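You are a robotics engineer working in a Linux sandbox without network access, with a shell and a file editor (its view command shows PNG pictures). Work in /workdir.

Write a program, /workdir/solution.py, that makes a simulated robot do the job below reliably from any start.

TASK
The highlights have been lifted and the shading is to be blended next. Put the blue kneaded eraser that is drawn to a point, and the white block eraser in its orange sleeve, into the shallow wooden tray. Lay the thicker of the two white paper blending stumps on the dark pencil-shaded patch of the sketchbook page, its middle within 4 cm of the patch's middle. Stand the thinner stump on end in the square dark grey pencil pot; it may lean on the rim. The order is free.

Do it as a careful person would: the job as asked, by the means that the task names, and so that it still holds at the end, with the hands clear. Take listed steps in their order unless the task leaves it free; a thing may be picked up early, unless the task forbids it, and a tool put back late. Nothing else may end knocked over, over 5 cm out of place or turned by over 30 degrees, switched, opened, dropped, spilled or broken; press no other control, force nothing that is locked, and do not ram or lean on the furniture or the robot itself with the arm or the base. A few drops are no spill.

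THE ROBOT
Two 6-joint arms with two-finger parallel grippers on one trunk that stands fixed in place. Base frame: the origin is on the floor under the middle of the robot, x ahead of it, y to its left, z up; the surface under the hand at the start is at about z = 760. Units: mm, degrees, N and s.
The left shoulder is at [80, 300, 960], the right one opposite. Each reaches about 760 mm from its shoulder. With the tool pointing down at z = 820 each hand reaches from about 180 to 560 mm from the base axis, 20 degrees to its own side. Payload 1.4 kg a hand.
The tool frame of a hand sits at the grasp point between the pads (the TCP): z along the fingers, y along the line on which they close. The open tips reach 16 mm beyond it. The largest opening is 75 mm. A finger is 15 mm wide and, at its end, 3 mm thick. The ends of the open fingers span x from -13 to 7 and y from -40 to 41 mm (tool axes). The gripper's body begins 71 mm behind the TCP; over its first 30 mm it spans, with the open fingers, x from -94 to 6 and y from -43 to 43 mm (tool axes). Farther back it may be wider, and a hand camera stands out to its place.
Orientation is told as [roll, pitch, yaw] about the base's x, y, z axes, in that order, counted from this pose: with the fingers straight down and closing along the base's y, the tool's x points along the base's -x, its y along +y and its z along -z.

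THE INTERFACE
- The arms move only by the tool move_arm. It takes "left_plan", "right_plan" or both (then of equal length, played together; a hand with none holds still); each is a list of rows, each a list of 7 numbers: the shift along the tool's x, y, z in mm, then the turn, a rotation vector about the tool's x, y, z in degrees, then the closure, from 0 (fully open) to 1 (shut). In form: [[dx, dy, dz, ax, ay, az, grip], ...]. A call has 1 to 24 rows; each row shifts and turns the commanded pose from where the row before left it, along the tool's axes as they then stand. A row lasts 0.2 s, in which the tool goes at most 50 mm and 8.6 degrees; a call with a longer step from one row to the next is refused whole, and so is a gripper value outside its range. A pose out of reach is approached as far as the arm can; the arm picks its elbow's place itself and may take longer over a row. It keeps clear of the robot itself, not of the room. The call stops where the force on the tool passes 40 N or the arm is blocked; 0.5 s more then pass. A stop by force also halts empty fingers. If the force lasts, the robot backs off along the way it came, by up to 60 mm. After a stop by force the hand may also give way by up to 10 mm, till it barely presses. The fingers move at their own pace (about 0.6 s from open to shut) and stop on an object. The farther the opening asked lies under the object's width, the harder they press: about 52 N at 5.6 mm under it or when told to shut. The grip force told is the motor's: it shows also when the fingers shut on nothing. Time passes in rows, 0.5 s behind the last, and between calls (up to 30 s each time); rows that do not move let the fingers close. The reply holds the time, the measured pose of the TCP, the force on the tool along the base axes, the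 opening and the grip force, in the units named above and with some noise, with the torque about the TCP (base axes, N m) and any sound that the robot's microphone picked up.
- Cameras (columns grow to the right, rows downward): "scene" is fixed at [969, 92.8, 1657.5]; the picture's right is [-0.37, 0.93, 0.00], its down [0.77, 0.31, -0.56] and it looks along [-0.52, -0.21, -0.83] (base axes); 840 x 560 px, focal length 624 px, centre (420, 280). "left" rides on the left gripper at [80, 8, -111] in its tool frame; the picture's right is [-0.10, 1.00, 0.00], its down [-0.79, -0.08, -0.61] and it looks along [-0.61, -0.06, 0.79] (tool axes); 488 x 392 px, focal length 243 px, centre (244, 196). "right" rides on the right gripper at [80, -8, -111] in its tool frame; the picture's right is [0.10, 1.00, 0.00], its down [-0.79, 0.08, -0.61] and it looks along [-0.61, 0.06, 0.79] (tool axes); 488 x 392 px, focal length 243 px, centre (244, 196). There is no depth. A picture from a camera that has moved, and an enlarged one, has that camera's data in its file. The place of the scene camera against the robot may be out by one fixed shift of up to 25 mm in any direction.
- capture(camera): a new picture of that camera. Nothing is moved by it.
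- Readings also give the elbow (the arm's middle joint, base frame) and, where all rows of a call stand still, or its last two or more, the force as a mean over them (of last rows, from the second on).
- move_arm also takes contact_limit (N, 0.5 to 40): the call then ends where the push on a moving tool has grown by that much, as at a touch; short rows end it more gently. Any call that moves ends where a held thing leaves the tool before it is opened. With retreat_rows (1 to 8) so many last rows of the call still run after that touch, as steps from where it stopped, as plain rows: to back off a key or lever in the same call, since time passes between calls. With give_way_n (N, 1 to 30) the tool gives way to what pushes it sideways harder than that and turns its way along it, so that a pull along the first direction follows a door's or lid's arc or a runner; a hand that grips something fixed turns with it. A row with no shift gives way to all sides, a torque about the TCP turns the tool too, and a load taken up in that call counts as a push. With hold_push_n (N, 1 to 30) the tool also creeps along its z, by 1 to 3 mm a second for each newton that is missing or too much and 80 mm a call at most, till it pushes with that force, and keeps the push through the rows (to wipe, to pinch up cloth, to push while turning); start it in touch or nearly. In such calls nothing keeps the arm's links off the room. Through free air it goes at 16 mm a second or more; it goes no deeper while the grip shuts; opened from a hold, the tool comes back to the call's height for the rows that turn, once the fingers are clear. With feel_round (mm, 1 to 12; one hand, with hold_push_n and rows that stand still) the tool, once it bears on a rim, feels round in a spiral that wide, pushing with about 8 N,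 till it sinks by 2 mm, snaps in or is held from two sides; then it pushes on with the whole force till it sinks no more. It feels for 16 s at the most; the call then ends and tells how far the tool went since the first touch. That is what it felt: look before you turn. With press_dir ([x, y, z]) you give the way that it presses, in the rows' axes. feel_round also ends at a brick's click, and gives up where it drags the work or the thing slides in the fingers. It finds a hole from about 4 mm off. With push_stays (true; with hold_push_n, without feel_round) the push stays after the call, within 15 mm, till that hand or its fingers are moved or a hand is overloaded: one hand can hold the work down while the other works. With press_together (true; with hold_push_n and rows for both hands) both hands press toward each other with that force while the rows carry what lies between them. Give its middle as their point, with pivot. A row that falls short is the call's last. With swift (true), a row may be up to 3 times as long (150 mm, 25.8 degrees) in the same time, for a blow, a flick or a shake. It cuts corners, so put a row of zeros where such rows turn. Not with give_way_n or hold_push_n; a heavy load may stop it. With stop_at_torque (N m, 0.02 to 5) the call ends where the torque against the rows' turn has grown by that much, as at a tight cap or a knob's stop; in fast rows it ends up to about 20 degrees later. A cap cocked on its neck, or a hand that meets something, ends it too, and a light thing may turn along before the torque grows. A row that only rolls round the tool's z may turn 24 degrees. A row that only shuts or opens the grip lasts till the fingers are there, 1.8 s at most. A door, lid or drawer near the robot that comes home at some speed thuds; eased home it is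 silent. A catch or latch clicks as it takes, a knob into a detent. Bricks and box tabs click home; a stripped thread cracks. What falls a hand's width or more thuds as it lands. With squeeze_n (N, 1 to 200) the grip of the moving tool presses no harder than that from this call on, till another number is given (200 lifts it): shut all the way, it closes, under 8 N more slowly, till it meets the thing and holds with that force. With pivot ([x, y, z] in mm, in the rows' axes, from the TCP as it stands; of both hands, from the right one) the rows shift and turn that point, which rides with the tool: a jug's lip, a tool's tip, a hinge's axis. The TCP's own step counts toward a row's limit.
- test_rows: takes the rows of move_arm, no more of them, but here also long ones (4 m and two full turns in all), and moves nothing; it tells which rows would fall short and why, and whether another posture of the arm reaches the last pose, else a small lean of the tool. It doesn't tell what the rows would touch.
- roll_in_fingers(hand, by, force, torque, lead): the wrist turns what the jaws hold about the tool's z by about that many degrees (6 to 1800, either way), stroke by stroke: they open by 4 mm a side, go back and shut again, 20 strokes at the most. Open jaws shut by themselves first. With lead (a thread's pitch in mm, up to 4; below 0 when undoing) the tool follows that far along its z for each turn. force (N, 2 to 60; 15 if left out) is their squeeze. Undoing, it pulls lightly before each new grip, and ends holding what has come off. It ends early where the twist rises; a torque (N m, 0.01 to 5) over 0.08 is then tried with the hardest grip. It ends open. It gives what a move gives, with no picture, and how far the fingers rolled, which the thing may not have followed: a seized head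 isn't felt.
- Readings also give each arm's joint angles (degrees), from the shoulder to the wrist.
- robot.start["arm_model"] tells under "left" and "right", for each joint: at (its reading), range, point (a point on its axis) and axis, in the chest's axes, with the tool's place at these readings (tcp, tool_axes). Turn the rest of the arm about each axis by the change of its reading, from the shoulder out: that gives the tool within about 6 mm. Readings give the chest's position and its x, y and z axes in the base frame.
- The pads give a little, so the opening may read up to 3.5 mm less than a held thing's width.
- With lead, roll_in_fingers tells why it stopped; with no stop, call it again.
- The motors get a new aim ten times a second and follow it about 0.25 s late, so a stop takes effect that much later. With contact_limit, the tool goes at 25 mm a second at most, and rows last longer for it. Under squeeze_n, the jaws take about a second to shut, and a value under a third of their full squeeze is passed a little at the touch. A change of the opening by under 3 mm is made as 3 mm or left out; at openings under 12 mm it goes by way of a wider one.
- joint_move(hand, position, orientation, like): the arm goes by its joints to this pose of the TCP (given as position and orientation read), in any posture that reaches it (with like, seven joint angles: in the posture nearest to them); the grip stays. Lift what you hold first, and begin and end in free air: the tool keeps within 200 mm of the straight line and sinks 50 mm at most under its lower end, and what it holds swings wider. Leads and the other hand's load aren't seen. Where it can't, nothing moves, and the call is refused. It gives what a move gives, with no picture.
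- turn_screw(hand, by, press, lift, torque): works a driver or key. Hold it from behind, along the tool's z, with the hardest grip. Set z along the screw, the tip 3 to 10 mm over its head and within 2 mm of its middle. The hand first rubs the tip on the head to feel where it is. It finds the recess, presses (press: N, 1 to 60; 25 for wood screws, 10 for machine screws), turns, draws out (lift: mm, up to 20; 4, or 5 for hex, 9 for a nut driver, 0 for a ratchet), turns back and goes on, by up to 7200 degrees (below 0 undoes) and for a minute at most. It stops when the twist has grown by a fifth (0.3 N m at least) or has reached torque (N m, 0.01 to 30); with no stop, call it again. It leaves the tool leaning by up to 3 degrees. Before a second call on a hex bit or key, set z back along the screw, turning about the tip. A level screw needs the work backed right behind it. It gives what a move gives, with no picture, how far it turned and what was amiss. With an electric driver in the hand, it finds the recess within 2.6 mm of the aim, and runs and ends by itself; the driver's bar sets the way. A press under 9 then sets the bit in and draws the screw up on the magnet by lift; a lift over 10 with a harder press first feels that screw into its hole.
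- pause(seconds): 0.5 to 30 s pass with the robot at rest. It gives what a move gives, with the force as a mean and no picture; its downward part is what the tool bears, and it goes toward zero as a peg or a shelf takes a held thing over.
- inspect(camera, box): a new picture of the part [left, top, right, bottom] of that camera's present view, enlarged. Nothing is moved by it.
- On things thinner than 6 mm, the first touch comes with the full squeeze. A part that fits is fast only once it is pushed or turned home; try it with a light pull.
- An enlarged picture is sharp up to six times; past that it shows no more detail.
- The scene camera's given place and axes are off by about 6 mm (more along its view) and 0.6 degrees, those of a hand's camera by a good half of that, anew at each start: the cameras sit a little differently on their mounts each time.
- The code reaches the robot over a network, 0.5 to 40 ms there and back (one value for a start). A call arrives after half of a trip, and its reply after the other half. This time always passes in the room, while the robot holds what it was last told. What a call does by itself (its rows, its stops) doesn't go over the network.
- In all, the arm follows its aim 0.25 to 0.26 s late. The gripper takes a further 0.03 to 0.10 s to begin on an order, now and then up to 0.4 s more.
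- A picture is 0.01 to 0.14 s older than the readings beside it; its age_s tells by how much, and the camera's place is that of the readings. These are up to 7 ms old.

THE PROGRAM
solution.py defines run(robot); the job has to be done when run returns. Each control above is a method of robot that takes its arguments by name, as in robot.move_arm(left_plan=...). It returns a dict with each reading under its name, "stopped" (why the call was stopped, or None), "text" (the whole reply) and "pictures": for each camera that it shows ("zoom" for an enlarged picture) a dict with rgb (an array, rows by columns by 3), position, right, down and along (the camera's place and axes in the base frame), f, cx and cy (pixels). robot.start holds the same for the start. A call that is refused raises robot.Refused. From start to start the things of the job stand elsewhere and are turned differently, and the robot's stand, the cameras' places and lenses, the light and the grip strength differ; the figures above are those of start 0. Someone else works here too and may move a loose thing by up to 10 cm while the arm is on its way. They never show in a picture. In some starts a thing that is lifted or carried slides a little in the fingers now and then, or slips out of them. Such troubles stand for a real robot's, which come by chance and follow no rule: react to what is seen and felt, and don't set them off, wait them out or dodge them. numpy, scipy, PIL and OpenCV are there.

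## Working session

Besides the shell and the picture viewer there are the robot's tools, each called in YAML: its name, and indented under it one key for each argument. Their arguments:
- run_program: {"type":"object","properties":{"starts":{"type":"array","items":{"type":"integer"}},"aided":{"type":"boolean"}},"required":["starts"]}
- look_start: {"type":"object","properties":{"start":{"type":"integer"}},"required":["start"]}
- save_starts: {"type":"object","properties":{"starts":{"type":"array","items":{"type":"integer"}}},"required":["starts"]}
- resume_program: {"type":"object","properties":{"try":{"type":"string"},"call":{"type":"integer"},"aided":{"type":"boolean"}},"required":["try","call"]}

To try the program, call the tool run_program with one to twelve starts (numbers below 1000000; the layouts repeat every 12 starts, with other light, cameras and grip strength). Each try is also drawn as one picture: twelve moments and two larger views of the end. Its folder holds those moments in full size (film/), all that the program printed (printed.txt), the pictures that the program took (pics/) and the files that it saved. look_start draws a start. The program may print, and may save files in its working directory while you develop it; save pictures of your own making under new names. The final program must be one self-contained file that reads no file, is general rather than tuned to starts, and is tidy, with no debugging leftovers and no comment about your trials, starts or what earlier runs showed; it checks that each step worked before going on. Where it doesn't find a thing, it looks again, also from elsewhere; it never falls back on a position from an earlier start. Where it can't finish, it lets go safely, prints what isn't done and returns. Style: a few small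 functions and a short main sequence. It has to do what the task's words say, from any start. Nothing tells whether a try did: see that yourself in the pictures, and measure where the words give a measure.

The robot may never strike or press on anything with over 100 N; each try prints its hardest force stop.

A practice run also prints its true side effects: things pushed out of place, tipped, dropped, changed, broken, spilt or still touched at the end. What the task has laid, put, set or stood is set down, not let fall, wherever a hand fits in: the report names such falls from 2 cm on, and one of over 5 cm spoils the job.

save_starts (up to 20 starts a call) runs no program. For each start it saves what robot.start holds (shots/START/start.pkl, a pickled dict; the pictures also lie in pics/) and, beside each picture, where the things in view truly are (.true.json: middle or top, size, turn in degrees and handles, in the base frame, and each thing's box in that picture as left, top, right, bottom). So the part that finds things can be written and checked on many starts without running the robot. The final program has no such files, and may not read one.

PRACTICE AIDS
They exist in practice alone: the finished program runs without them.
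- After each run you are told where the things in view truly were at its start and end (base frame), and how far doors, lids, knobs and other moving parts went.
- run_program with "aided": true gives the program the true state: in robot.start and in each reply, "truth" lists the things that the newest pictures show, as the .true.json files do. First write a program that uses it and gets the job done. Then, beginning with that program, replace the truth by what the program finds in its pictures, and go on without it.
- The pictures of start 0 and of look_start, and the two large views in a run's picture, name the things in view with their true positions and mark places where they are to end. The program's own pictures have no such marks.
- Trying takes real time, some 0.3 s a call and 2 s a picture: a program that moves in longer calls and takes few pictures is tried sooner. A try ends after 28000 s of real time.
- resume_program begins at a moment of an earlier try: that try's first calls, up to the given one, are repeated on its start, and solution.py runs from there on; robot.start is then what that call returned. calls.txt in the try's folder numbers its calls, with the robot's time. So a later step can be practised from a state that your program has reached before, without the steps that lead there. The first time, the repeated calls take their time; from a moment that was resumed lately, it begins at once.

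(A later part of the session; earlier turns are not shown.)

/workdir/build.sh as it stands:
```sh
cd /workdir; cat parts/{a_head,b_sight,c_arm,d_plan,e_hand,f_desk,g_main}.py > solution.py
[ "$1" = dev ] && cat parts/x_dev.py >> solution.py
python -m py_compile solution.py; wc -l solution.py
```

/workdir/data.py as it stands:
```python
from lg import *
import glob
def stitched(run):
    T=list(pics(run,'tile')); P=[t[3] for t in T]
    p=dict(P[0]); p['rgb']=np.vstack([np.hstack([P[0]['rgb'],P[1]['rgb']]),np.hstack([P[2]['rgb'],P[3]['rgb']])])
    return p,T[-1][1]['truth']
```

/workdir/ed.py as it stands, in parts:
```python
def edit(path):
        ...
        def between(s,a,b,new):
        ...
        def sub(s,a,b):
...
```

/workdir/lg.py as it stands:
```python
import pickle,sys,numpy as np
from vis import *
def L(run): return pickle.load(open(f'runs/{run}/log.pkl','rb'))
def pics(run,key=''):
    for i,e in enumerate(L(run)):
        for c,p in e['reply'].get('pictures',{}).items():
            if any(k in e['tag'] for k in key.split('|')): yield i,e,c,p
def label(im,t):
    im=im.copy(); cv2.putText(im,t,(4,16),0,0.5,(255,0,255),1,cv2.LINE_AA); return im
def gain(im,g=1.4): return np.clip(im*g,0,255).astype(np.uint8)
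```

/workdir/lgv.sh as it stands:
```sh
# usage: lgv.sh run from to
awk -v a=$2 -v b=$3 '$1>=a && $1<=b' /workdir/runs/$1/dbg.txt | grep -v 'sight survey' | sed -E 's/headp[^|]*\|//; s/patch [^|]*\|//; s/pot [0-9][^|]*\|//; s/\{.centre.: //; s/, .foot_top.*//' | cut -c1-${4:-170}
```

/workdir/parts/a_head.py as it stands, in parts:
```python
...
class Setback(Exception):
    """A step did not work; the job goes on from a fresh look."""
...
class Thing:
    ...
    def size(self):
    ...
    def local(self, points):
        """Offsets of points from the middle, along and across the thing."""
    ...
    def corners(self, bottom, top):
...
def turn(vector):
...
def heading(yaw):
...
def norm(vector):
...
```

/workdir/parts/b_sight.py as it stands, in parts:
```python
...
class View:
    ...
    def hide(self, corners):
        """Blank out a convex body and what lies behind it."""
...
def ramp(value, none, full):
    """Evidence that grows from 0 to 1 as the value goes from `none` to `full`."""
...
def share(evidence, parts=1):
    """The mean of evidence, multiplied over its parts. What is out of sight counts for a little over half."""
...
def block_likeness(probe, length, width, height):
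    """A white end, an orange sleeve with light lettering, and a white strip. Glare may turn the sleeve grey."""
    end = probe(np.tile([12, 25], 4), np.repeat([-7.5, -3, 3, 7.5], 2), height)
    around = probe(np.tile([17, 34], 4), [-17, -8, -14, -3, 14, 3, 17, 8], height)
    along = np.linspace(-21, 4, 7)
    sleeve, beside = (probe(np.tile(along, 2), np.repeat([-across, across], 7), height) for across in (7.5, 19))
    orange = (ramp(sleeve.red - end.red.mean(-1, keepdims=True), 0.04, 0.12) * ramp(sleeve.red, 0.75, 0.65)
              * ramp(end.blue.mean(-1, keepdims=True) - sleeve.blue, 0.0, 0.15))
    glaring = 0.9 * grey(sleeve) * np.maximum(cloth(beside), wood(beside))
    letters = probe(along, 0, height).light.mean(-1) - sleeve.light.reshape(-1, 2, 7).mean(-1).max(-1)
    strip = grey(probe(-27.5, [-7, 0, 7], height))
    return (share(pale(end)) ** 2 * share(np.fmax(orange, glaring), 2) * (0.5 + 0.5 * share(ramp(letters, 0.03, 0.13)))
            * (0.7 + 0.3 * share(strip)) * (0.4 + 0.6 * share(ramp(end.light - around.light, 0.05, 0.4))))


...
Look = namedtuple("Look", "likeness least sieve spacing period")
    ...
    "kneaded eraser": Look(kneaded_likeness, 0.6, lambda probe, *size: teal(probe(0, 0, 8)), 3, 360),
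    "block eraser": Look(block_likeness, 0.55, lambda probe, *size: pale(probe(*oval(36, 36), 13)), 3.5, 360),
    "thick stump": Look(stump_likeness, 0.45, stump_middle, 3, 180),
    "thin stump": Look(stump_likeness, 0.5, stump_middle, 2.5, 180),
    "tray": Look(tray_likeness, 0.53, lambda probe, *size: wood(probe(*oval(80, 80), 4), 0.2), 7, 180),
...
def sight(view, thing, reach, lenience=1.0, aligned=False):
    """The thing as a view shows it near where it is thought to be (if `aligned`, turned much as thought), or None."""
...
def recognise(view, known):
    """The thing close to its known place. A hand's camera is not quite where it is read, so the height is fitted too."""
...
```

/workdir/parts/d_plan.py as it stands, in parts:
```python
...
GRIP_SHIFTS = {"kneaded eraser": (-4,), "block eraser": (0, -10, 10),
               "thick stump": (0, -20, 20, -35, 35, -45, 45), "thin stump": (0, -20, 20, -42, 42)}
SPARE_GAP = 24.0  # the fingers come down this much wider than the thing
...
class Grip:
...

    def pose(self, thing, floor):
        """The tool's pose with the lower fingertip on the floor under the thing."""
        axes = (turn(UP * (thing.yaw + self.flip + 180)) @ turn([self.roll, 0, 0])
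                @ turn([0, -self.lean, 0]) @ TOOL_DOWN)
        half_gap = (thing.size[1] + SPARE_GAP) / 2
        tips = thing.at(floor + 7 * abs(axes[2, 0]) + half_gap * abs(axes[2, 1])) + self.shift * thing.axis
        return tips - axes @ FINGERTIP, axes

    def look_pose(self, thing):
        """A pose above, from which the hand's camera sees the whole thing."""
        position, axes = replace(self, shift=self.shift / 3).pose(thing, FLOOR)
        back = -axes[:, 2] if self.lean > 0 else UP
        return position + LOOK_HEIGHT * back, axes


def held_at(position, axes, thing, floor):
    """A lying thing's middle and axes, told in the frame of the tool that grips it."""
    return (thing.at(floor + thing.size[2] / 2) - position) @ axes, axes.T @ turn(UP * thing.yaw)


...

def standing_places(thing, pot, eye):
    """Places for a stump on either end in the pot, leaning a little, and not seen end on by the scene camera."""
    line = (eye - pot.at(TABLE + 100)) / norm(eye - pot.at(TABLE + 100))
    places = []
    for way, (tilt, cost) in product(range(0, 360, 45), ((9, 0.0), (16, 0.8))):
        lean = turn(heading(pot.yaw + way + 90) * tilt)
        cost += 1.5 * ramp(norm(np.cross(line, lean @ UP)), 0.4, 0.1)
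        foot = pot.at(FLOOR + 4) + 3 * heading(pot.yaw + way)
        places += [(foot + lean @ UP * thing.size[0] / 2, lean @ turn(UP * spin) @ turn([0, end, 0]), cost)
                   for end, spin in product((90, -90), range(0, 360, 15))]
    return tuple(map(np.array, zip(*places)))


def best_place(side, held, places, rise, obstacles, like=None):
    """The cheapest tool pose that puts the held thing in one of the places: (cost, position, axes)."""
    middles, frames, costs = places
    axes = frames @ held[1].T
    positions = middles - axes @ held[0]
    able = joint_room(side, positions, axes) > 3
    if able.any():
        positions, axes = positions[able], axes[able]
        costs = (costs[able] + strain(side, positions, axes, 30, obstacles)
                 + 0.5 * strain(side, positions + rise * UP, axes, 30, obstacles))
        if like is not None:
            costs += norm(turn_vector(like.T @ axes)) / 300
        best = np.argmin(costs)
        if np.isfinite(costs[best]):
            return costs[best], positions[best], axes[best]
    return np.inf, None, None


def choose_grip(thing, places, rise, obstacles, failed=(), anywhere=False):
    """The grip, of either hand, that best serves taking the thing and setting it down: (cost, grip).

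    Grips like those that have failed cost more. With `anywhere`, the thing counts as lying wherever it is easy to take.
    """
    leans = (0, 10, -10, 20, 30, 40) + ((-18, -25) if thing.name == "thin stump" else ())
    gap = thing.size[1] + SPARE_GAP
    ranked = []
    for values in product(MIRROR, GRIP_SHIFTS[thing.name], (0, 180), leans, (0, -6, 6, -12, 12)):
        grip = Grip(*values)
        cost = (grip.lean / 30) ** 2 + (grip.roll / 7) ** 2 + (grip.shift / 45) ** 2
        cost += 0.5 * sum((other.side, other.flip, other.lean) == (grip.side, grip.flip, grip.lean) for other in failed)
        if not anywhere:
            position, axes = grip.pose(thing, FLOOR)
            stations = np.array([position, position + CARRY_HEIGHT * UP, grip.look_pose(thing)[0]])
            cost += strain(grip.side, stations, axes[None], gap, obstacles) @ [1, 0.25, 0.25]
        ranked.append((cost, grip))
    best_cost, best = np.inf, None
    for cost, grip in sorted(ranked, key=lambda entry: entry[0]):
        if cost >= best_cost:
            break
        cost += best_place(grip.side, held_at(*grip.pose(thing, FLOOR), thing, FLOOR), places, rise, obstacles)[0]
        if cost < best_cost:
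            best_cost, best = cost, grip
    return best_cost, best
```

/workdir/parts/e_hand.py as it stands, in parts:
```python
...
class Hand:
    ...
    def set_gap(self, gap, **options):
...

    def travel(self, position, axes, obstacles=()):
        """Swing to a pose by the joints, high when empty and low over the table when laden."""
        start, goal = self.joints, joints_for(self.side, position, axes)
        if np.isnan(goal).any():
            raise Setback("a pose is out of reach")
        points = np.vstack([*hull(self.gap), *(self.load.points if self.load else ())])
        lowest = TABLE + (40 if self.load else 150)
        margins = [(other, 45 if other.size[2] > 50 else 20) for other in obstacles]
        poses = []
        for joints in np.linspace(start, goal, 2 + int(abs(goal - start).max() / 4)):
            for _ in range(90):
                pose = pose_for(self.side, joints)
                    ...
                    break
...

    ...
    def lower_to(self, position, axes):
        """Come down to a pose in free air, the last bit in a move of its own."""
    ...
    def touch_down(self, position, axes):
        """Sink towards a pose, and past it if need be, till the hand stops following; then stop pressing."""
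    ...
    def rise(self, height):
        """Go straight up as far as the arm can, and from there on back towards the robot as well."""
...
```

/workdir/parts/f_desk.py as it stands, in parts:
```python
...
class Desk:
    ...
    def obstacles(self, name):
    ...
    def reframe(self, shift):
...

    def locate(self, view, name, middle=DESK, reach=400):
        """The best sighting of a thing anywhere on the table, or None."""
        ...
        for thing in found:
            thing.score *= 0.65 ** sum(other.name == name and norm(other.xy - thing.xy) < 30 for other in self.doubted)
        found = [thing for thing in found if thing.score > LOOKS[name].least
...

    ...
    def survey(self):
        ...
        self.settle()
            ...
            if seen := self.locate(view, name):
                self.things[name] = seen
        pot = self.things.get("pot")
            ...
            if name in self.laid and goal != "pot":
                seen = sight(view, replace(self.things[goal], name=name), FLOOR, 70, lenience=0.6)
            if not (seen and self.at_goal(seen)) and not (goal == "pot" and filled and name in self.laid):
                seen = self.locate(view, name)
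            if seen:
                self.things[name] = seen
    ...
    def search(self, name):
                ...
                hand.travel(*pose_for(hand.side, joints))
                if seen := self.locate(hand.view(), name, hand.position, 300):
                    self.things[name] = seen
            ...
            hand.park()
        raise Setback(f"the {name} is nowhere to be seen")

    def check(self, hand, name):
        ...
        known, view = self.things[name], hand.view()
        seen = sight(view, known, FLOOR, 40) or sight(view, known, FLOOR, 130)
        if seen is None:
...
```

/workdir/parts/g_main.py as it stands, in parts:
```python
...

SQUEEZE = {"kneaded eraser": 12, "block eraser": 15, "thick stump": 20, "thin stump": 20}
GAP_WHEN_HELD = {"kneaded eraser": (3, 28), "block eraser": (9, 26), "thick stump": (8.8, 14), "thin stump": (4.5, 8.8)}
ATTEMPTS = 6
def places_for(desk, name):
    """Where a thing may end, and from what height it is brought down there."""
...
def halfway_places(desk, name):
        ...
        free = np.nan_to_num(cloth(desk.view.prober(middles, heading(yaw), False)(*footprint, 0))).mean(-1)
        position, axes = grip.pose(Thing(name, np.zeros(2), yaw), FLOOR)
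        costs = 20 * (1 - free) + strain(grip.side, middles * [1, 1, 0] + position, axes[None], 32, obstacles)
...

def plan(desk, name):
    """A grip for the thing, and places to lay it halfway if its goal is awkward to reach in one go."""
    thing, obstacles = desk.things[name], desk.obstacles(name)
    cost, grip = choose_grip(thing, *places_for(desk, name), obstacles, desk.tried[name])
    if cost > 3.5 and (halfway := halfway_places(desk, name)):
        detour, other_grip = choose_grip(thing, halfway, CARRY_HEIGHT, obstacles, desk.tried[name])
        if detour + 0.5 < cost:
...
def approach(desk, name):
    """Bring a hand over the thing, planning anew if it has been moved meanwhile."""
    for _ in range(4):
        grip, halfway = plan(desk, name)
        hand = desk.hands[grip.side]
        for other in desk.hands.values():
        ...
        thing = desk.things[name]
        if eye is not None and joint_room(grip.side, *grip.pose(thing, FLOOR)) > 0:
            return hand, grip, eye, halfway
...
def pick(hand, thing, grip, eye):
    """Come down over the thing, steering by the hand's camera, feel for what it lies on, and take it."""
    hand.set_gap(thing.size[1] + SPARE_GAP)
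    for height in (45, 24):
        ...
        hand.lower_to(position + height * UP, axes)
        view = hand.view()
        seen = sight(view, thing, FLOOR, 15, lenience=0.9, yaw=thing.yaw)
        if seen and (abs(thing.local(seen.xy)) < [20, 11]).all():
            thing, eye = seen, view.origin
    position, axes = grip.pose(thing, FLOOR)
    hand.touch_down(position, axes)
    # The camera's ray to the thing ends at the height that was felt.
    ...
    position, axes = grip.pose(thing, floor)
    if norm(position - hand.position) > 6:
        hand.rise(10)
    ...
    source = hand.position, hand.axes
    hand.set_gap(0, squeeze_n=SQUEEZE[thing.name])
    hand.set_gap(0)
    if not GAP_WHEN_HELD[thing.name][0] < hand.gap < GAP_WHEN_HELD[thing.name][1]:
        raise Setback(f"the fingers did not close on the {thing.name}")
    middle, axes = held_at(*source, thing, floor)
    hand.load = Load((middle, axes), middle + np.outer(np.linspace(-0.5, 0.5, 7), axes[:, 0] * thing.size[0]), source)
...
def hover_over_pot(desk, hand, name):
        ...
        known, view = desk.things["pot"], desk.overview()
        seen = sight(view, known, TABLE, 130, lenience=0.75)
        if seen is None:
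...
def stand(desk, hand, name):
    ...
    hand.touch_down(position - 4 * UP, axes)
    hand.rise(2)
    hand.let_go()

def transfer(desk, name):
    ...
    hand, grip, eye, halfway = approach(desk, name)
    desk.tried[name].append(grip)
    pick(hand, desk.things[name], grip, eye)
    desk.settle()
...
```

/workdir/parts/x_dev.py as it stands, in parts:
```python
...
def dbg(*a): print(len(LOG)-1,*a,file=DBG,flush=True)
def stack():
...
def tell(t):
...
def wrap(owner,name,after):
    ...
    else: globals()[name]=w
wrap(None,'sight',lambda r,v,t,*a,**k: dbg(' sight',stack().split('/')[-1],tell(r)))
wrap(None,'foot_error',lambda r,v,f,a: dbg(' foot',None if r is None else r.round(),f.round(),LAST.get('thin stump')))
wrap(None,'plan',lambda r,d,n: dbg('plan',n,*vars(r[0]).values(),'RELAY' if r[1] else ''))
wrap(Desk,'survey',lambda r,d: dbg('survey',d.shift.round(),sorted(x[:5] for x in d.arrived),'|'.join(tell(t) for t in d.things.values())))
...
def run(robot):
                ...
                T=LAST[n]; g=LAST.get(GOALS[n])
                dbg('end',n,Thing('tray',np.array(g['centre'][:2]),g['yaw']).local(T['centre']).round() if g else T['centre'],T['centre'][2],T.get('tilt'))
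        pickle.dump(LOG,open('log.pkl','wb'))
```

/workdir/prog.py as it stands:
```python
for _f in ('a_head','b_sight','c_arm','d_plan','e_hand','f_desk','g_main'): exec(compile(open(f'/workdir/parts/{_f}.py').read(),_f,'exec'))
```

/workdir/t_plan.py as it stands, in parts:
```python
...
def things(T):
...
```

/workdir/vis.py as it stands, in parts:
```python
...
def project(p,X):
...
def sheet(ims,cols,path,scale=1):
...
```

View /workdir/v/a.png

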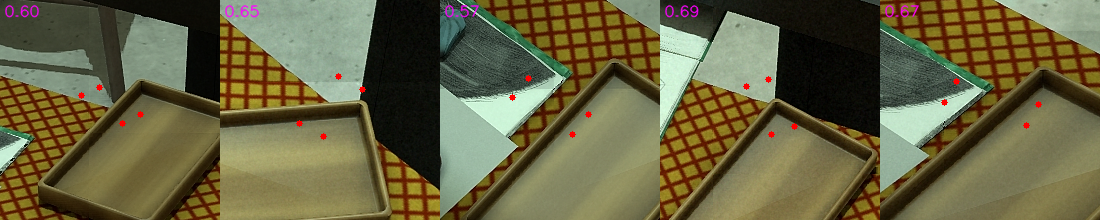

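```bash
cd /workdir && python - <<'E'
from ed import edit
with edit('parts/b_sight.py') as e:
    e.sub("(0.7 + 0.3 * share(strip))","(0.6 + 0.4 * share(strip))")
    e.sub("Look(block_likeness, 0.55,","Look(block_likeness, 0.68,")
    e.sub("Look(stump_likeness, 0.45,","Look(stump_likeness, 0.52,")
    e.sub("Look(stump_likeness, 0.5,","Look(stump_likeness, 0.55,")
with edit('parts/d_plan.py') as e:
    e.sub('(0, -20, 20, -35, 35, -45, 45), "thin stump": (0, -20, 20, -42, 42)}','(0, -20, 20, -38, 38, -50, 50), "thin stump": (0, -20, 20, -42, 42)}')
    e.sub("def pose(self, thing, floor):","def pose(self, thing):")
    e.sub("thing.at(floor + 7 *","thing.at(thing.floor + 7 *")
    e.sub("shift=self.shift / 3).pose(thing, FLOOR)","shift=self.shift / 3).pose(thing)")
    e.sub("def held_at(position, axes, thing, floor):","def held_at(position, axes, thing):")
    e.sub("thing.at(floor + thing.size[2] / 2)","thing.at(thing.floor + thing.size[2] / 2)")
    e.sub("position, axes = grip.pose(thing, FLOOR)","position, axes = grip.pose(thing)")
    e.sub("held_at(*grip.pose(thing, FLOOR), thing, FLOOR)","held_at(*grip.pose(thing), thing)")
    e.sub("(0, 10, -10, 20, 30, 40)","(0, 10, -10, 20, 30, 40, 46)")
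    e.between("def standing_places","def best_place",'''def standing_places(thing, pot, eye):
    """Places for a stump on either end in the pot, and not seen end on by the scene camera.

    It leans into a corner from close by, so that its foot does not skid when it is let go.
    """
    line = (eye - pot.at(TABLE + 100)) / norm(eye - pot.at(TABLE + 100))
    places = []
    for corner, (tilt, offset, cost) in product(pot.yaw + np.arange(45, 360, 90), ((12, 13, 0.0), (16, 9, 0.8))):
        lean = turn(heading(corner + 90) * tilt)
        cost += 1.5 * ramp(norm(np.cross(line, lean @ UP)), 0.4, 0.1)
        foot = pot.at(FLOOR + 4) + offset * heading(corner)
        places += [(foot + lean @ UP * thing.size[0] / 2, lean @ turn(UP * spin) @ turn([0, end, 0]), cost)
                   for end, spin in product((90, -90), range(0, 360, 10))]
    return tuple(map(np.array, zip(*places)))


''')
with edit('parts/e_hand.py') as e:
    e.sub('''    def travel(self''','''    def shut(self):
        """Close till the fingers stand still, which takes a while with a light squeeze."""
        gap = np.inf
        while gap - self.gap > 1:
            gap = self.gap
            self.set_gap(0)

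    def travel(self''')
with edit('parts/f_desk.py') as e:
    e.sub('''    def locate(self, view, name, middle=DESK, reach=400):''','''    def locate(self, view, name, middle=DESK, reach=400, doubted=()):''')
    e.sub("0.65 ** sum(other.name == name and norm(other.xy - thing.xy) < 30 for other in self.doubted)","0.85 ** sum(other.name == name and norm(other.xy - thing.xy) < 40 for other in doubted)")
    e.sub("seen = sight(view, replace(self.things[goal], name=name), FLOOR, 70, lenience=0.6)","seen = sight(view, replace(self.things[goal], name=name, floor=FLOOR), 75, lenience=0.6)")
    e.sub("                seen = self.locate(view, name)\n            if seen:","                seen = self.locate(view, name, doubted=self.doubted)\n            if seen:")
    e.between("                if seen := self.locate(hand.view()","                    self.things[name] = seen",'''                view = hand.view()
                for other in self.obstacles(name):
                    if other.size[2] > 50:
                        view.hide(other.corners(TABLE, TABLE + other.size[2]))
                if seen := self.locate(view, name, hand.position, 300):
''')
    e.sub('''        raise Setback(f"the {name} is nowhere''','''        self.doubted.clear()
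        raise Setback(f"the {name} is nowhere''')
    e.between("        seen = sight(view, known, FLOOR, 40)",None,'''        near, best = recognise(view, known), sight(view, known, 130)
        seen = best if near is None or (best and best.score > 1.4 * near.score) else near
        if seen is None:
            self.doubted.append(known)
            raise Setback(f"the {name} is not where it was")
        offset = seen.xy - known.xy
        in_place = norm(offset) < (35 if self.shifts else 50) and abs(seen.yaw - known.yaw) < 25
        if in_place:
            self.reframe(self.shift + offset)
            self.shifts.append(self.shift)
        self.things[name] = seen
        return view.origin if in_place else None


''')
with edit('parts/g_main.py') as e:
    e.sub('SQUEEZE = {"kneaded eraser": 12, "block eraser": 15, "thick stump": 20, "thin stump": 20}','SQUEEZE = {"kneaded eraser": 1, "block eraser": 15, "thick stump": 20, "thin stump": 20}  # putty keeps every dent')
    e.sub('"kneaded eraser": (3, 28)','"kneaded eraser": (5, 28)')
    e.sub("grip.pose(Thing(name, np.zeros(2), yaw), FLOOR)","grip.pose(Thing(name, np.zeros(2), yaw))")
    e.sub("def plan(desk, name):","def plan(desk, name, failed):")
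    e.sub("*places_for(desk, name), obstacles, desk.tried[name])","*places_for(desk, name), obstacles, failed)")
    e.sub("CARRY_HEIGHT, obstacles, desk.tried[name])","CARRY_HEIGHT, obstacles, failed)")
    e.sub('''    for _ in range(4):
        grip, halfway = plan(desk, name)
''','''    failed = list(desk.tried[name])
    for _ in range(4):
        grip, halfway = plan(desk, name, failed)
        desk.tried[name] = failed + [grip]
''')
    e.sub("*grip.pose(thing, FLOOR)) > 0","*grip.pose(thing)) > 2")
    e.between("    hand.set_gap(thing.size[1] + SPARE_GAP)","    if norm(position - hand.position) > 6",'''    hand.set_gap(thing.size[1] + SPARE_GAP, squeeze_n=SQUEEZE[thing.name])
    for height in (45, 24):
        position, axes = grip.pose(thing)
        hand.lower_to(position + height * UP, axes)
        view = hand.view()
        seen = sight(view, thing, 15, lenience=0.8, aligned=True)
        if seen and (abs(thing.local(seen.xy)) < [20, 11]).all():
            thing, eye = seen, view.origin
    position, axes = grip.pose(thing)
    hand.touch_down(position, axes)
    # The camera's ray to the thing ends at the height that was felt.
    lift, ray = hand.position[2] - position[2], thing.at(thing.floor + thing.size[2] / 2) - eye
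    thing = replace(thing, xy=thing.xy + ray[:2] * lift / ray[2], floor=thing.floor + lift)
    position, axes = grip.pose(thing)
''')
    e.sub('''    hand.set_gap(0, squeeze_n=SQUEEZE[thing.name])
    hand.set_gap(0)
''','''    hand.shut()
''')
    e.sub("held_at(*source, thing, floor)","held_at(*source, thing)")
    e.sub("sight(view, known, TABLE, 130, lenience=0.75)","sight(view, replace(known, floor=TABLE), 130, lenience=0.75)")
    e.sub("    desk.tried[name].append(grip)\n","")
    e.sub("    hand.rise(2)\n","    hand.rise(1)\n")
with edit('parts/x_dev.py') as e:
    e.sub("wrap(None,'sight',lambda r,v,t,*a,**k: dbg(' sight',stack().split('/')[-1],tell(r)))","wrap(None,'sight',lambda r,v,t,*a,**k: 'recognise' in stack() or dbg(' sight',stack().split('/')[-1],tell(r)))\nwrap(None,'recognise',lambda r,v,t: dbg(' recog',tell(r),r and r.floor-FLOOR))")
    e.sub("wrap(None,'plan',lambda r,d,n:","wrap(None,'plan',lambda r,d,n,f:")
    e.sub("T['centre'][2],T.get('tilt'))","T['centre'][2],T.get('foot_top_z'))")
E
bash build.sh dev; cat t_survey.py | head -40
```

```text
1144 solution.py
from data import *
from prog import *
import time
class R:
    def __init__(s,run):
        LL=L(run); s.start=dict(next(e for e in reversed(LL) if 'left_position' in e['reply'])['reply']); s.start['pictures']=LL[0]['reply']['pictures']
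        s.t=[t[3] for t in pics(run,'tile')]; s.k=0; s.T=LL[-1]['truth']
    def inspect(s,**k):
        s.k+=1; return {'pictures':{'zoom':s.t[(s.k-1)%4]}}
if __name__=='__main__':
  for s in sys.argv[1:] or range(120,132):
    r=R(f'009_start{s}'); d=Desk(r); t0=time.time(); d.survey(); t1=time.time()-t0
    d.reframe(np.array(r.T['tray']['centre'][:2])-d.things['tray'].xy); d.shifts=[d.shift]; d.survey()
    print(int(s)%12,f'{t1:.1f}s',d.arrived,' '.join(f'{n[:5]} {t.score:.2f}'+(f' {norm(t.xy-r.T[n]["centre"][:2]):.0f}' if n in r.T else f' {t.xy.round()}') for n,t in d.things.items()))
    o=''
    for n in GOALS:
        t0=time.time()
        try:
            c,_=choose_grip(d.things[n],*places_for(d,n),d.obstacles(n))
            g,h=plan(d,n); o+=f'   {c:.1f} '+' '.join(map(str,vars(g).values()))
            if h:
                c,p,a=best_place(g.side,held_at(*g.pose(d.things[n],FLOOR),d.things[n],FLOOR),h,50,d.obstacles(n)); o+=f' RELAY {c:.1f} {p.round()}'
        except Setback as e: o+=f'   {e}'
        o+=f' {time.time()-t0:.0f}s'
        if n=='kneaded eraser': d.things[n].xy=d.things['tray'].xy+38*d.things['tray'].axis[:2]
    print(o,flush=True)
```

```bash
cd /workdir && sed -i 's/g,h=plan(d,n);/g,h=plan(d,n,[]);/; s/g.pose(d.things\[n\],FLOOR),d.things\[n\],FLOOR)/g.pose(d.things[n]),d.things[n])/' t_survey.py && (python t_survey.py 120 121 122 123 124 125 > o1 & python t_survey.py 126 127 128 129 130 131 > o2; wait; cat o1 o2 | grep -v set\()
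```

```text
   0.0 right -4 0 0 0 0s   0.2 left -10 180 0 0 1s   0.0 right 0 180 0 0 1s   inf left 20 0 30 0 RELAY 2.3 [347. 165. 779.] 5s
   0.0 right -4 180 0 0 0s   0.1 left 10 0 0 0 1s   0.0 right 0 180 0 0 2s   2.0 left 42 180 0 0 2s
   0.0 right -4 180 0 0 0s   0.1 left 10 0 0 0 1s   0.0 right 0 180 0 0 2s   4.1 left -42 180 30 0 7s
   0.0 right -4 180 0 0 0s   0.0 left 0 180 0 0 1s   0.0 right 0 180 0 0 2s   2.3 left 42 180 -10 0 3s
   1.3 left -4 180 30 0 0s   0.0 right 0 180 0 0 1s   4.3 right -50 180 40 0 4s   2.2 left -42 0 -10 0 2s
   0.0 right -4 180 0 0 0s   0.1 left -10 180 0 0 1s   0.0 right 0 180 0 0 2s   2.7 left -42 0 0 0 3s
   0.0 right -4 180 0 0 0s   0.2 left -10 180 0 0 1s   0.0 right 0 180 0 0 2s   2.0 left 42 180 0 0 2s
   0.0 right -4 0 0 0 0s   0.2 left 0 0 10 0 1s   0.0 right 0 180 0 0 2s   5.2 left 20 0 20 0 RELAY 2.2 [349. -59. 780.] 6s
   0.0 right -4 180 0 0 0s   0.1 left -10 180 0 0 1s   0.0 right 0 180 0 0 1s   inf left -20 180 10 0 RELAY 2.1 [504. 124. 780.] 6s
   0.6 right -4 0 -10 0 0s   0.1 left 0 0 0 0 1s   0.3 right 0 180 10 0 2s   3.2 left -42 0 0 6 2s
   0.5 right -4 0 20 0 0s   0.1 left 0 0 0 0 1s   0.0 right 0 180 0 0 2s   2.0 left 42 180 0 0 4s
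   0.0 right -4 180 0 0 0s   0.1 left -10 180 0 0 1s   0.0 right 0 180 0 0 2s   2.0 left -42 0 0 0 3s
```

run_program:
  starts: [40,35,38,41]
  aided: true

```text
start 40: the program ran to its end; ended at 734 s after 422 calls; force stops 0; side effects: none; picture: runs/015_start40/film.png
truly, at the start (base frame, mm): pointed kneaded eraser middle [613.0, 102.0, 773.0]; wooden tool tray middle [462.0, -117.0, 769.0], turned 82.0 degrees; white block eraser middle [330.0, -84.0, 766.0], turned -16.0 degrees; thick blending stump middle [685.0, -25.0, 771.0], turned 178.0 degrees; sketchbook middle [724.0, -20.0, 763.0], turned 177.0 degrees; thin blending stump middle [223.0, -17.0, 764.0], turned 106.0 degrees; pencil pot middle [439.0, 175.0, 809.0], turned -91.0 degrees; plain ear cup middle [580.0, 299.0, 801.0], turned to 0.0 degrees (shut 0.0, open 95.0); folding headphones middle [618.0, 312.0, 784.0], turned -90.0 degrees; white eraser chip middle [616.0, 252.0, 762.0], turned -90.0 degrees; keyed ear cup middle [672.0, 321.0, 800.0], turned to 0.0 degrees (shut 0.0, open 95.0); sketchbook cover middle [693.0, -450.0, 755.0], turned to -2.0 degrees (shut 180.0, open 0.0); mobile phone middle [745.0, 94.0, 771.0], turned 177.0 degrees; eraser case lid middle [697.0, 580.0, 787.0], turned to -0.0 degrees (shut 0.0, open 120.0); eraser case middle [700.0, 580.0, 773.0], turned -90.0 degrees
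truly, at the end (base frame, mm): pointed kneaded eraser middle [471.0, -75.0, 771.0]; wooden tool tray middle [464.0, -116.0, 769.0], turned 82.0 degrees; white block eraser middle [463.0, -144.0, 770.0], turned -83.0 degrees; thick blending stump middle [631.0, 98.0, 771.0], turned -124.0 degrees; sketchbook middle [726.0, -22.0, 763.0], turned 176.0 degrees; thin blending stump middle [463.0, 151.0, 826.0], turned 135.0 degrees; pencil pot middle [439.0, 175.0, 809.0], turned -91.0 degrees
truly, parts that move: plain ear cup turns from 0 (shut) to 95 (open) degrees: 0 at the start, 0 to 0 on the way, 0 at the end; keyed ear cup turns from 0 (shut) to 95 (open) degrees: 0 at the start, 0 to 0 on the way, 0 at the end; sketchbook cover turns from 180 (shut) to 0 (open) degrees: -2 at the start, -2 to -2 on the way, -2 at the end; eraser case lid turns from 0 (shut) to 120 (open) degrees: -0 at the start, -0 to -0 on the way, -0 at the end; phone volume key slides from 0 (shut) to 1 (open) mm: -0 at the start, -0 to -0 on the way, -0 at the end; phone power key slides from 0 (shut) to 1 (open) mm: -0 at the start, -0 to -0 on the way, -0 at the end
Setback with the thick stump: a pose is out of reach
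Setback with the thin stump: the fingers did not close on the thin stump
Setback with the thin stump: the fingers did not close on the thin stump
Setback with the thin stump: the fingers did not close on the thin stump
Setback with the thin stump: the fingers did not close on the thin stump
Setback with the thin stump: the thin stump is nowhere to be seen
The kneaded eraser is at the tray.
The block eraser is at the tray.
The thick stump is at the patch.
Not done: the thin stump is not at the pot.

start 35: the program ran to its end; ended at 723 s after 363 calls; force stops 0; side effects: none; picture: runs/015_start35/film.png
truly, at the start (base frame, mm): pointed kneaded eraser middle [334.0, -95.0, 772.0]; wooden tool tray middle [352.0, 100.0, 769.0], turned 168.0 degrees; white block eraser middle [322.0, 255.0, 766.0], turned -96.0 degrees; thick blending stump middle [410.0, -220.0, 771.0], turned -180.0 degrees; sketchbook middle [449.0, -214.0, 763.0], turned 179.0 degrees; thin blending stump middle [418.0, 259.0, 764.0], turned -67.0 degrees; pencil pot middle [705.0, 109.0, 809.0], turned -42.0 degrees; thin paper sheet middle [505.0, -210.0, 765.0], its own corners [[659.0, -4.0, 764.0], [382.0, 15.0, 765.0], [351.0, -422.0, 765.0], [630.0, -414.0, 765.0]], 100% lying open; phone volume key middle [427.0, -138.0, 771.0], slid to -0.0 (shut 0.0, open 1.0); phone power key middle [427.0, -110.0, 771.0], slid to -0.0 (shut 0.0, open 1.0); mobile phone middle [466.0, -99.0, 771.0], turned 179.0 degrees; plain wooden pencil middle [674.0, -339.0, 763.0], turned 85.0 degrees; yellow pencil middle [630.0, -498.0, 764.0], turned -108.0 degrees; dark green pencil middle [651.0, -485.0, 764.0], turned -102.0 degrees; round kneaded eraser middle [729.0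, -296.0, 769.0]; clear wrapper middle [733.0, -302.0, 761.0], its own corners [[752.0, -286.0, 760.0], [714.0, -277.0, 760.0], [715.0, -319.0, 761.0], [756.0, -323.0, 762.0]], 100% lying open
truly, at the end (base frame, mm): pointed kneaded eraser middle [315.0, 105.0, 771.0]; wooden tool tray middle [352.0, 100.0, 769.0], turned 168.0 degrees; white block eraser middle [384.0, 92.0, 770.0], turned 167.0 degrees; thick blending stump middle [410.0, -220.0, 771.0], turned -180.0 degrees; sketchbook middle [449.0, -214.0, 763.0], turned 179.0 degrees; thin blending stump middle [693.0, 94.0, 815.0], turned -65.0 degrees; pencil pot middle [705.0, 109.0, 809.0], turned -42.0 degrees; sketchbook cover middle [432.0, -644.0, 763.0], turned to 0.0 degrees (shut 180.0, open 0.0)
truly, parts that move: phone volume key slides from 0 (shut) to 1 (open) mm: -0 at the start, -0 to -0 on the way, -0 at the end; phone power key slides from 0 (shut) to 1 (open) mm: -0 at the start, -0 to -0 on the way, -0 at the end; sketchbook cover turns from 180 (shut) to 0 (open) degrees: 0 at the start, 0 to 0 on the way, 0 at the end; plain ear cup turns from 0 (shut) to 95 (open) degrees: 0 at the start, 0 to 0 on the way, 0 at the end; headphones power key slides from 0 (shut) to 1 (open) mm: -0 at the start, -0 to -0 on the way, -0 at the end; keyed ear cup turns from 0 (shut) to 95 (open) degrees: 0 at the start, 0 to 0 on the way, 0 at the end
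Setback with the thick stump: the thick stump is not where it was
Setback with the thick stump: the thick stump is not where it was
Setback with the thick stump: the thick stump is not where it was
Setback with the thin stump: the hand met something on its way down
Setback with the thin stump: the thin stump is nowhere to be seen
Setback with the thick stump: the thick stump is not where it was
Setback with the thick stump: the thick stump is not where it was
Setback with the thick stump: the thick stump is not where it was
Setback with the thin stump: the thin stump is nowhere to be seen
Setback with the thin stump: the thin stump is nowhere to be seen
Setback with the thin stump: the thin stump is nowhere to be seen
The kneaded eraser is at the tray.
The block eraser is at the tray.
Not done: the thick stump is not at the patch.
Not done: the thin stump is not at the pot.

start 38: the program ran to its end; ended at 348 s after 240 calls; force stops 0; side effects: none; picture: runs/015_start38/film.png
truly, at the start (base frame, mm): pointed kneaded eraser middle [334.0, -195.0, 772.0]; wooden tool tray middle [361.0, 20.0, 769.0], turned 177.0 degrees; white block eraser middle [393.0, 166.0, 766.0], turned -122.0 degrees; thick blending stump middle [410.0, -320.0, 771.0], turned -180.0 degrees; sketchbook middle [449.0, -314.0, 763.0], turned 179.0 degrees; thin blending stump middle [525.0, 109.0, 764.0], turned 10.0 degrees; pencil pot middle [557.0, 22.0, 809.0], turned -121.0 degrees; phone volume key middle [427.0, -238.0, 771.0], slid to -0.0 (shut 0.0, open 1.0); phone power key middle [427.0, -210.0, 771.0], slid to -0.0 (shut 0.0, open 1.0); thin paper sheet middle [505.0, -310.0, 765.0], its own corners [[659.0, -104.0, 764.0], [382.0, -85.0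, 765.0], [351.0, -522.0, 765.0], [630.0, -514.0, 765.0]], 100% lying open; mobile phone middle [466.0, -199.0, 771.0], turned 179.0 degrees; plain wooden pencil middle [674.0, -439.0, 763.0], turned 85.0 degrees; round kneaded eraser middle [729.0, -396.0, 769.0]; clear wrapper middle [733.0, -402.0, 761.0], its own corners [[752.0, -386.0, 760.0], [714.0, -377.0, 760.0], [715.0, -419.0, 761.0], [756.0, -423.0, 762.0]], 100% lying open; headphones power key middle [761.0, -202.0, 831.0], slid to -0.0 (shut 0.0, open 1.0); keyed ear cup middle [771.0, -222.0, 800.0], turned to 0.0 degrees (shut 0.0, open 95.0)
truly, at the end (base frame, mm): pointed kneaded eraser middle [325.0, 28.0, 771.0]; wooden tool tray middle [361.0, 20.0, 769.0], turned 177.0 degrees; white block eraser middle [406.0, 21.0, 770.0], turned -138.0 degrees; thick blending stump middle [338.0, -203.0, 771.0], turned -82.0 degrees; sketchbook middle [449.0, -314.0, 763.0], turned 179.0 degrees; thin blending stump middle [530.0, 16.0, 823.0], turned 19.0 degrees; pencil pot middle [557.0, 22.0, 809.0], turned -121.0 degrees; sketchbook cover middle [432.0, -744.0, 763.0], turned to -0.0 degrees (shut 180.0, open 0.0)
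truly, parts that move: phone volume key slides from 0 (shut) to 1 (open) mm: -0 at the start, -0 to -0 on the way, -0 at the end; phone power key slides from 0 (shut) to 1 (open) mm: -0 at the start, -0 to -0 on the way, -0 at the end; headphones power key slides from 0 (shut) to 1 (open) mm: -0 at the start, -0 to -0 on the way, -0 at the end; keyed ear cup turns from 0 (shut) to 95 (open) degrees: 0 at the start, 0 to 0 on the way, 0 at the end; sketchbook cover turns from 180 (shut) to 0 (open) degrees: 0 at the start, 0 to 0 on the way, -0 at the end; plain ear cup turns from 0 (shut) to 95 (open) degrees: 0 at the start, 0 to 0 on the way, 0 at the end
The kneaded eraser is at the tray.
The block eraser is at the tray.
The thick stump is at the patch.
The thin stump is at the pot.

start 41: the program ran to its end; ended at 356 s after 241 calls; force stops 0; side effects: none; picture: runs/015_start41/film.png
truly, at the start (base frame, mm): pointed kneaded eraser middle [384.0, -145.0, 772.0]; wooden tool tray middle [420.0, 30.0, 769.0], turned -180.0 degrees; white block eraser middle [427.0, 144.0, 766.0], turned -76.0 degrees; thick blending stump middle [460.0, -270.0, 771.0], turned 180.0 degrees; sketchbook middle [499.0, -264.0, 763.0], turned 179.0 degrees; thin blending stump middle [519.0, 163.0, 764.0], turned 57.0 degrees; pencil pot middle [625.0, 118.0, 809.0], turned 105.0 degrees; phone volume key middle [477.0, -188.0, 771.0], slid to -0.0 (shut 0.0, open 1.0); thin paper sheet middle [555.0, -260.0, 765.0], its own corners [[709.0, -54.0, 764.0], [432.0, -35.0, 765.0], [401.0, -472.0, 765.0], [680.0, -464.0, 765.0]], 100% lying open; mobile phone middle [516.0, -149.0, 771.0], turned 179.0 degrees; plain wooden pencil middle [724.0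, -389.0, 763.0], turned 85.0 degrees; yellow pencil middle [680.0, -548.0, 764.0], turned -108.0 degrees; dark green pencil middle [701.0, -535.0, 764.0], turned -102.0 degrees; round kneaded eraser middle [779.0, -346.0, 769.0]; clear wrapper middle [783.0, -352.0, 761.0], its own corners [[802.0, -336.0, 760.0], [764.0, -327.0, 760.0], [765.0, -369.0, 761.0], [806.0, -373.0, 762.0]], 100% lying open; white eraser chip middle [752.0, -116.0, 762.0], turned -180.0 degrees
truly, at the end (base frame, mm): pointed kneaded eraser middle [381.0, 37.0, 771.0]; wooden tool tray middle [420.0, 32.0, 769.0], turned 180.0 degrees; white block eraser middle [467.0, 27.0, 770.0], turned -125.0 degrees; thick blending stump middle [396.0, -161.0, 771.0], turned -101.0 degrees; sketchbook middle [499.0, -264.0, 763.0], turned 179.0 degrees; thin blending stump middle [607.0, 90.0, 825.0], turned 65.0 degrees; pencil pot middle [625.0, 118.0, 809.0], turned 105.0 degrees; sketchbook cover middle [482.0, -694.0, 763.0], turned to -0.0 degrees (shut 180.0, open 0.0)
truly, parts that move: phone volume key slides from 0 (shut) to 1 (open) mm: -0 at the start, -0 to -0 on the way, -0 at the end; sketchbook cover turns from 180 (shut) to 0 (open) degrees: 0 at the start, 0 to 0 on the way, -0 at the end; plain ear cup turns from 0 (shut) to 95 (open) degrees: 0 at the start, 0 to 0 on the way, 0 at the end; keyed ear cup turns from 0 (shut) to 95 (open) degrees: 0 at the start, 0 to 0 on the way, 0 at the end; phone power key slides from 0 (shut) to 1 (open) mm: -0 at the start, -0 to -0 on the way, -0 at the end; headphones power key slides from 0 (shut) to 1 (open) mm: -0 at the start, -0 to -0 on the way, -0 at the end
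The kneaded eraser is at the tray.
The block eraser is at the tray.
The thick stump is at the patch.
The thin stump is at the pot.
```

```bash
cd /workdir && bash lgv.sh 015_start40 0 300 140 | awk '$1>=95'; echo; bash lgv.sh 015_start35 90 230 150; python t_rel.py 015_start40 015_start38 015_start41
```

```text
100 survey [-10.  24.] ['block', 'knead'] tray 1.00 (5,5,0)|knead 1.00 (-7,2,0)|block 1.00 (-4,-9,-4)|thick 0.84 (11,5,-0)
100 plan thick stump right 50 0 40 0 
103  recog thick 0.76 (9,-7,3) 24.0
103  sight check thick 0.62 (-62,-14,1)
107  sight pick thick 0.74 (9,-7,2)
110  sight pick thick 0.52 (8,-7,3)
122  touch [  2.   1. -11.] 36.0
123 SETBACK a pose is out of reach
132 survey [-9. 29.] ['block', 'knead'] tray 1.00 (9,4,0)|knead 1.00 (-4,6,0)|block 1.00 (-8,-7,-4)|thick 0.82 (9,0,-1)
132 plan thick stump right -50 180 40 0 
135  recog thick 0.67 (-11,-10,1) 16.0
135  sight check thick 0.60 (-55,-12,2)
135 plan thick stump right -50 180 46 0 
137  recog thick 0.54 (-12,-11,2) 8.0
137  sight check thick 0.73 (-13,-11,1)
141  sight pick thick 0.43 (-11,-6,3)
144  sight pick None
154  touch [4. 2. 7.] 36.0
161  touch [ 3.  1. -0.] 36.0
164  gap 10.9
166  recog patch 0.86 [617. 109.] 83 16.0
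166  sight check None
174  touch [ 2.  3. 17.] 10.9
183 survey [-7. 34.] ['block', 'knead', 'thick'] tray 1.00 (16,3,-0)|knead 1.00 (-2,12,0)|block 1.00 (-14,-4,-3)|thick 0.74 (-5,-9,-2)
187 plan thin stump right -42 180 46 0 
192  recog thin  0.39 (19,-428,38) 8.0
192  sight check None
192 plan thin stump right -42 180 46 0 
194  recog thin  0.44 (5,-409,38) 24.0
194  sight check None
198  sight pick None
201  sight pick None
212  touch [ 2.  1. -8.] 31.7
219  touch [0. 2. 2.] 31.7
221 SETBACK the fingers did not close on the thin stump
230 survey [-8. 33.] ['block', 'knead', 'thick'] tray 1.00 (14,5,1)|knead 1.00 (-3,10,0)|block 1.00 (-12,-6,-4)|thick 0.79 (-2,-6,-0)
234 plan thin stump right -42 180 46 0 
239  recog thin  0.39 (-1,-402,39) 24.0
239  sight check thin  0.59 (54,-408,-20)
239 plan thin stump left 0 0 10 12 RELAY
243  recog thin  0.54 (30,-396,-21) 0.0
243  sight check thin  0.75 (-14,-419,33)
247  sight pick None
249  sight pick None
258  touch [ 0. -0.  2.] 31.7
260 SETBACK the fingers did not close on the thin stump
268 survey [-8. 31.] ['block', 'knead', 'thick'] tray 1.00 (11,3,-1)|knead 1.00 (-4,8,0)|block 1.00 (-11,-6,-3)|thick 0.81 (-1,-5,1)
272 plan thin stump right -42 180 46 0 
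277  recog thin  0.39 (-3,-404,39) 24.0
277  sight check None
277 plan thin stump right -42 180 40 0 
279  recog thin  0.41 (25,-438,38) 24.0
279  sight check thin  0.65 (30,-385,-20)
279 plan thin stump left 0 0 20 12 RELAY
283  recog thin  0.62 (27,-395,-21) 8.0
283  sight check thin  0.75 (13,-427,36)
287  sight pick None
290  sight pick None
297  touch [ 2.  0. -5.] 32.0
299 SETBACK the fingers did not close on the thin stump

102  touch [-1.  0.  4.] 20.2
111 survey [-4. 25.] ['block', 'knead'] tray 0.94 (31,-33,-1)|knead 1.00 (-48,19,0)|block 1.00 (37,-37,-2)|thick 0.73 (29,-41,1)|thin  1.00 (-51,-7,1)
111 plan thick stump right 0 180 0 0 
114  recog None None
114  sight check None
114 SETBACK the thick stump is not where it was
120 survey [-4. 25.] ['block', 'knead'] tray 0.96 (31,-33,-1)|knead 1.00 (-49,18,0)|block 1.00 (38,-37,-2)|thick 0.63 (30,-41,1)|thin  1.00 (-51,-7,1)
120 plan thick stump right 0 180 10 0 
123  recog None None
123  sight check None
123 SETBACK the thick stump is not where it was
129 survey [-4. 25.] ['block', 'knead'] tray 0.93 (31,-33,-1)|knead 1.00 (-49,19,0)|block 1.00 (38,-37,-2)|thick 0.54 (30,-41,1)|thin  1.00 (-51,-7,1)
129 plan thick stump right 0 180 -10 0 
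131  recog None None
131  sight check None
131 SETBACK the thick stump is not where it was
136 survey [-4. 25.] ['block', 'knead'] tray 0.94 (31,-33,-1)|knead 1.00 (-48,18,0)|block 1.00 (38,-37,-2)|thin  1.00 (-51,-7,1)
136 plan thin stump left -42 0 0 0 
138  recog thin  1.00 (10,3,-0) 0.0
138  sight check thin  1.00 (10,3,-0)
138 plan thin stump left 42 180 -10 0 
141  recog thin  1.00 (1,7,0) -8.0
141  sight check thin  0.93 (2,6,0)
145  sight pick thin  0.87 (-6,4,-0)
148  sight pick thin  0.79 (-6,3,-1)
156  touch [ 0. -0.  7.] 32.0
159  gap 6.8
166  sight hover_over_pot pot 0.80 (-46,18,1)
166  foot [ 5. 21. 18.] [698. 151. 918.] [713.0, 157.0, 965.0], 'yaw': 178.0, 'tilt': 74
173  foot [-4.  8. 12.] [697. 153. 883.] [706.0, 138.0, 913.0], 'yaw': 177.0, 'tilt': 75
179 SETBACK the hand met something on its way down
194  touch [-1. -1. -0.] 6.8
203 survey [-4. 26.] ['block', 'knead'] tray 0.97 (31,-34,-1)|knead 1.00 (51,-21,0)|block 1.00 (38,-37,-2)|thin  1.00 (-52,-7,0)
203 plan thin stump left -42 0 0 0 
205  recog thin  0.87 (3,3,-1) 8.0
205  sight check thin  1.00 (9,2,-1)
205 plan thin stump left -42 0 0 0 
207  recog thin  1.00 (9,1,-1) 0.0
207  sight check thin  0.88 (6,2,-1)
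211  sight pick thin  0.75 (6,-1,-2)
214  sight pick thin  0.78 (8,-2,-1)
224  touch [-0.  1. -3.] 33.2
227  gap 6.8
40 toolz [ 0.7  0.6 -0.2] [17 18]y50z763-892 [24 24]y46z763-888 potmoved [0. 0.]
38 toolz [ 0.7  0.5 -0.5] [10 -7]y-22z770-899 [ 19 -20]y-40z762-883 potmoved [0. 0.]
41 toolz [-1.  -0.1 -0.1] [-20  14]y-27z763-892 [-24  16]y-28z763-891 [-24  19]y-37z763-890 [-22  25]y-40z762-888 potmoved [0. 0.]
```

```bash
cd /workdir && bash lgv.sh 015_start35 0 100 150; bash lgv.sh 015_start35 228 275 150; bash lgv.sh 015_start40 0 10 150; bash lgv.sh 015_start40 300 430 150 | grep -E 'survey|SETB|plan|foot|end'
```

```text
6 survey [0. 0.] [] tray 0.89 (22,-10,2)|block 0.98 (-16,-24,-1)|thick 0.75 (25,-16,1)|thin  1.00 (-26,-13,1)
10 plan kneaded eraser right -4 180 0 0 
15  recog knead 0.44 (10,8,0) -24.0
15  sight check None
19  sight pick None
22  sight pick None
25  touch [ 0.  0. 27.] 48.0
33  touch [ 0.  0. -0.] 48.0
36  gap 21.2
38  recog tray 0.52 (4,-15,1) 0.0
38  sight check None
40  recog tray 0.67 (-1,6,-1) 0.0
40  sight check tray 0.67 (-1,6,-1)
53  touch [-0.  1.  4.] 21.2
62 survey [-3. 32.] ['knead'] tray 0.95 (32,-39,-1)|knead 1.00 (-52,25,0)|block 1.00 (-47,-30,-2)|thick 0.75 (28,-47,1)|thin  1.00 (-57,-4,1)
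62 plan block eraser left 0 0 0 0 
64  recog block 1.00 (-4,7,-1) -8.0
64  sight check block 1.00 (-2,5,-1)
64 plan block eraser left 0 0 0 0 
66  recog block 1.00 (2,5,-1) 0.0
66  sight check block 1.00 (-2,5,-2)
70  sight pick block 0.96 (3,3,-0)
73  sight pick block 0.98 (3,2,-1)
82  touch [-1.  0. -1.] 45.8
85  gap 20.5
87  recog tray 0.70 (7,13,-1) 8.0
87  sight check tray 0.74 (2,14,-2)
89  recog tray 0.78 (7,14,-1) -8.0
89  sight check tray 0.70 (10,12,1)
233  sight hover_over_pot pot 0.74 (-46,16,-3)
233  foot [ 5. 15. 10.] [686. 138. 916.] [692.0, 123.0, 962.0], 'yaw': -73.0, 'tilt': 80
240  foot [1. 3. 2.] [682. 140. 874.] [684.0, 113.0, 910.0], 'yaw': -72.0, 'tilt': 79
247  touch [ 1. -1. 31.] 6.8
256 survey [-4. 25.] ['block', 'knead'] tray 0.93 (31,-33,-0)|knead 1.00 (-49,18,0)|block 1.00 (38,-37,-2)
272 SETBACK the thin stump is nowhere to be seen
6 survey [0. 0.] [] tray 1.00 (-18,-10,-0)|knead 1.00 (-5,-25,0)|block 1.00 (11,-14,-3)|thick 0.82 (-0,28,-0)
6 plan kneaded eraser left -4 180 40 0 
9  recog knead 1.00 (-9,-2,0) 16.0
9  sight check knead 0.74 (-15,2,0)
307 survey [-8. 30.] ['block', 'knead', 'thick'] tray 1.00 (11,3,1)|knead 1.00 (-3,8,0)|block 1.00 (-10,-6,-4)|thick 0.74 (-2,-5,1)
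311 plan thin stump right -42 180 46 0 
333 SETBACK the fingers did not close on the thin stump
342 survey [-8. 31.] ['block', 'knead', 'thick'] tray 1.00 (12,4,1)|knead 0.99 (7,-9,0)|block 1.00 (-11,-6,-3)|thick 0.80 (-1,-9,-3)
348 plan thin stump left -42 0 0 0 
372  foot [-4.  9. -2.] [451. 178. 919.] [456.0, 168.0, 972.0], 'yaw': 139.0, 'tilt': 79
379  foot [-0.  0. -0.] [446. 176. 877.] [456.0, 157.0, 932.0], 'yaw': 141.0, 'tilt': 79
402 survey [-9. 30.] ['block', 'knead', 'thick'] tray 1.00 (11,4,1)|knead 1.00 (-4,8,0)|block 1.00 (-10,-7,-4)|thick 0.74 (-1,-9,-3)
418 SETBACK the thin stump is nowhere to be seen
422 survey [-9. 30.] ['block', 'knead', 'thick'] tray 1.00 (11,3,1)|knead 1.00 (-4,8,0)|block 1.00 (-10,-7,-4)|thick 0.73 (-1,-9,-3)
422 end kneaded eraser [42. -1.] 771.0 None
422 end block eraser [-28.  -3.] 770.0 [764.0, 777.0]
422 end thick stump [631.0, 98.0, 771.0] 771.0 [763.0, 779.0]
422 end thin stump [24. 24.] 826.0 [763.0, 888.0]
```

```bash
cd /workdir && cat > t_scn.py <<'E'
# usage: t_scn.py run:idx[:name] ... -> crops of stitched scene pictures round a thing (or hand pictures)
from data import *
ims=[]
for a in sys.argv[1:]:
    run,i,*n=a.split(':'); LL=L(run); i=int(i); P=LL[i]['reply']['pictures']
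    if 'zoom' in P:
        R=[LL[j]['reply']['pictures']['zoom'] for j in range(i-3,i+1)]
        p=dict(R[0],rgb=np.vstack([np.hstack([R[0]['rgb'],R[1]['rgb']]),np.hstack([R[2]['rgb'],R[3]['rgb']])]))
        T=LL[i]['truth']; k=next(k for k in T if k.startswith(n[0])); c=np.array(T[k]['centre'])+[0,0,50*(k=='pot')]
        u=project(p,c).astype(int); u=np.clip(u,[200,160],[1680-200,1120-160]); im=p['rgb'][u[1]-160:u[1]+160,u[0]-200:u[0]+200]
    else: im=list(P.values())[0]['rgb'][:320,44:444]
    ims.append(label(gain(im,1.25),a[9:]))
sheet(ims,min(4,len(ims)),'v/a.png')
E
python t_scn.py 015_start35:114 015_start35:166:pot 015_start35:173:pot 015_start35:362:pot 015_start40:6:thin 015_start40:100:thin 015_start40:192 015_start40:421:pot
```

```text
Traceback (most recent call last):
  File "/workdir/t_scn.py", line 7, in <module>
    R=[LL[j]['reply']['pictures']['zoom'] for j in range(i-3,i+1)]
       ~~~~~~~~~~~~~~~~~~~~~~~~~~^^^^^^^^
KeyError: 'zoom'
```

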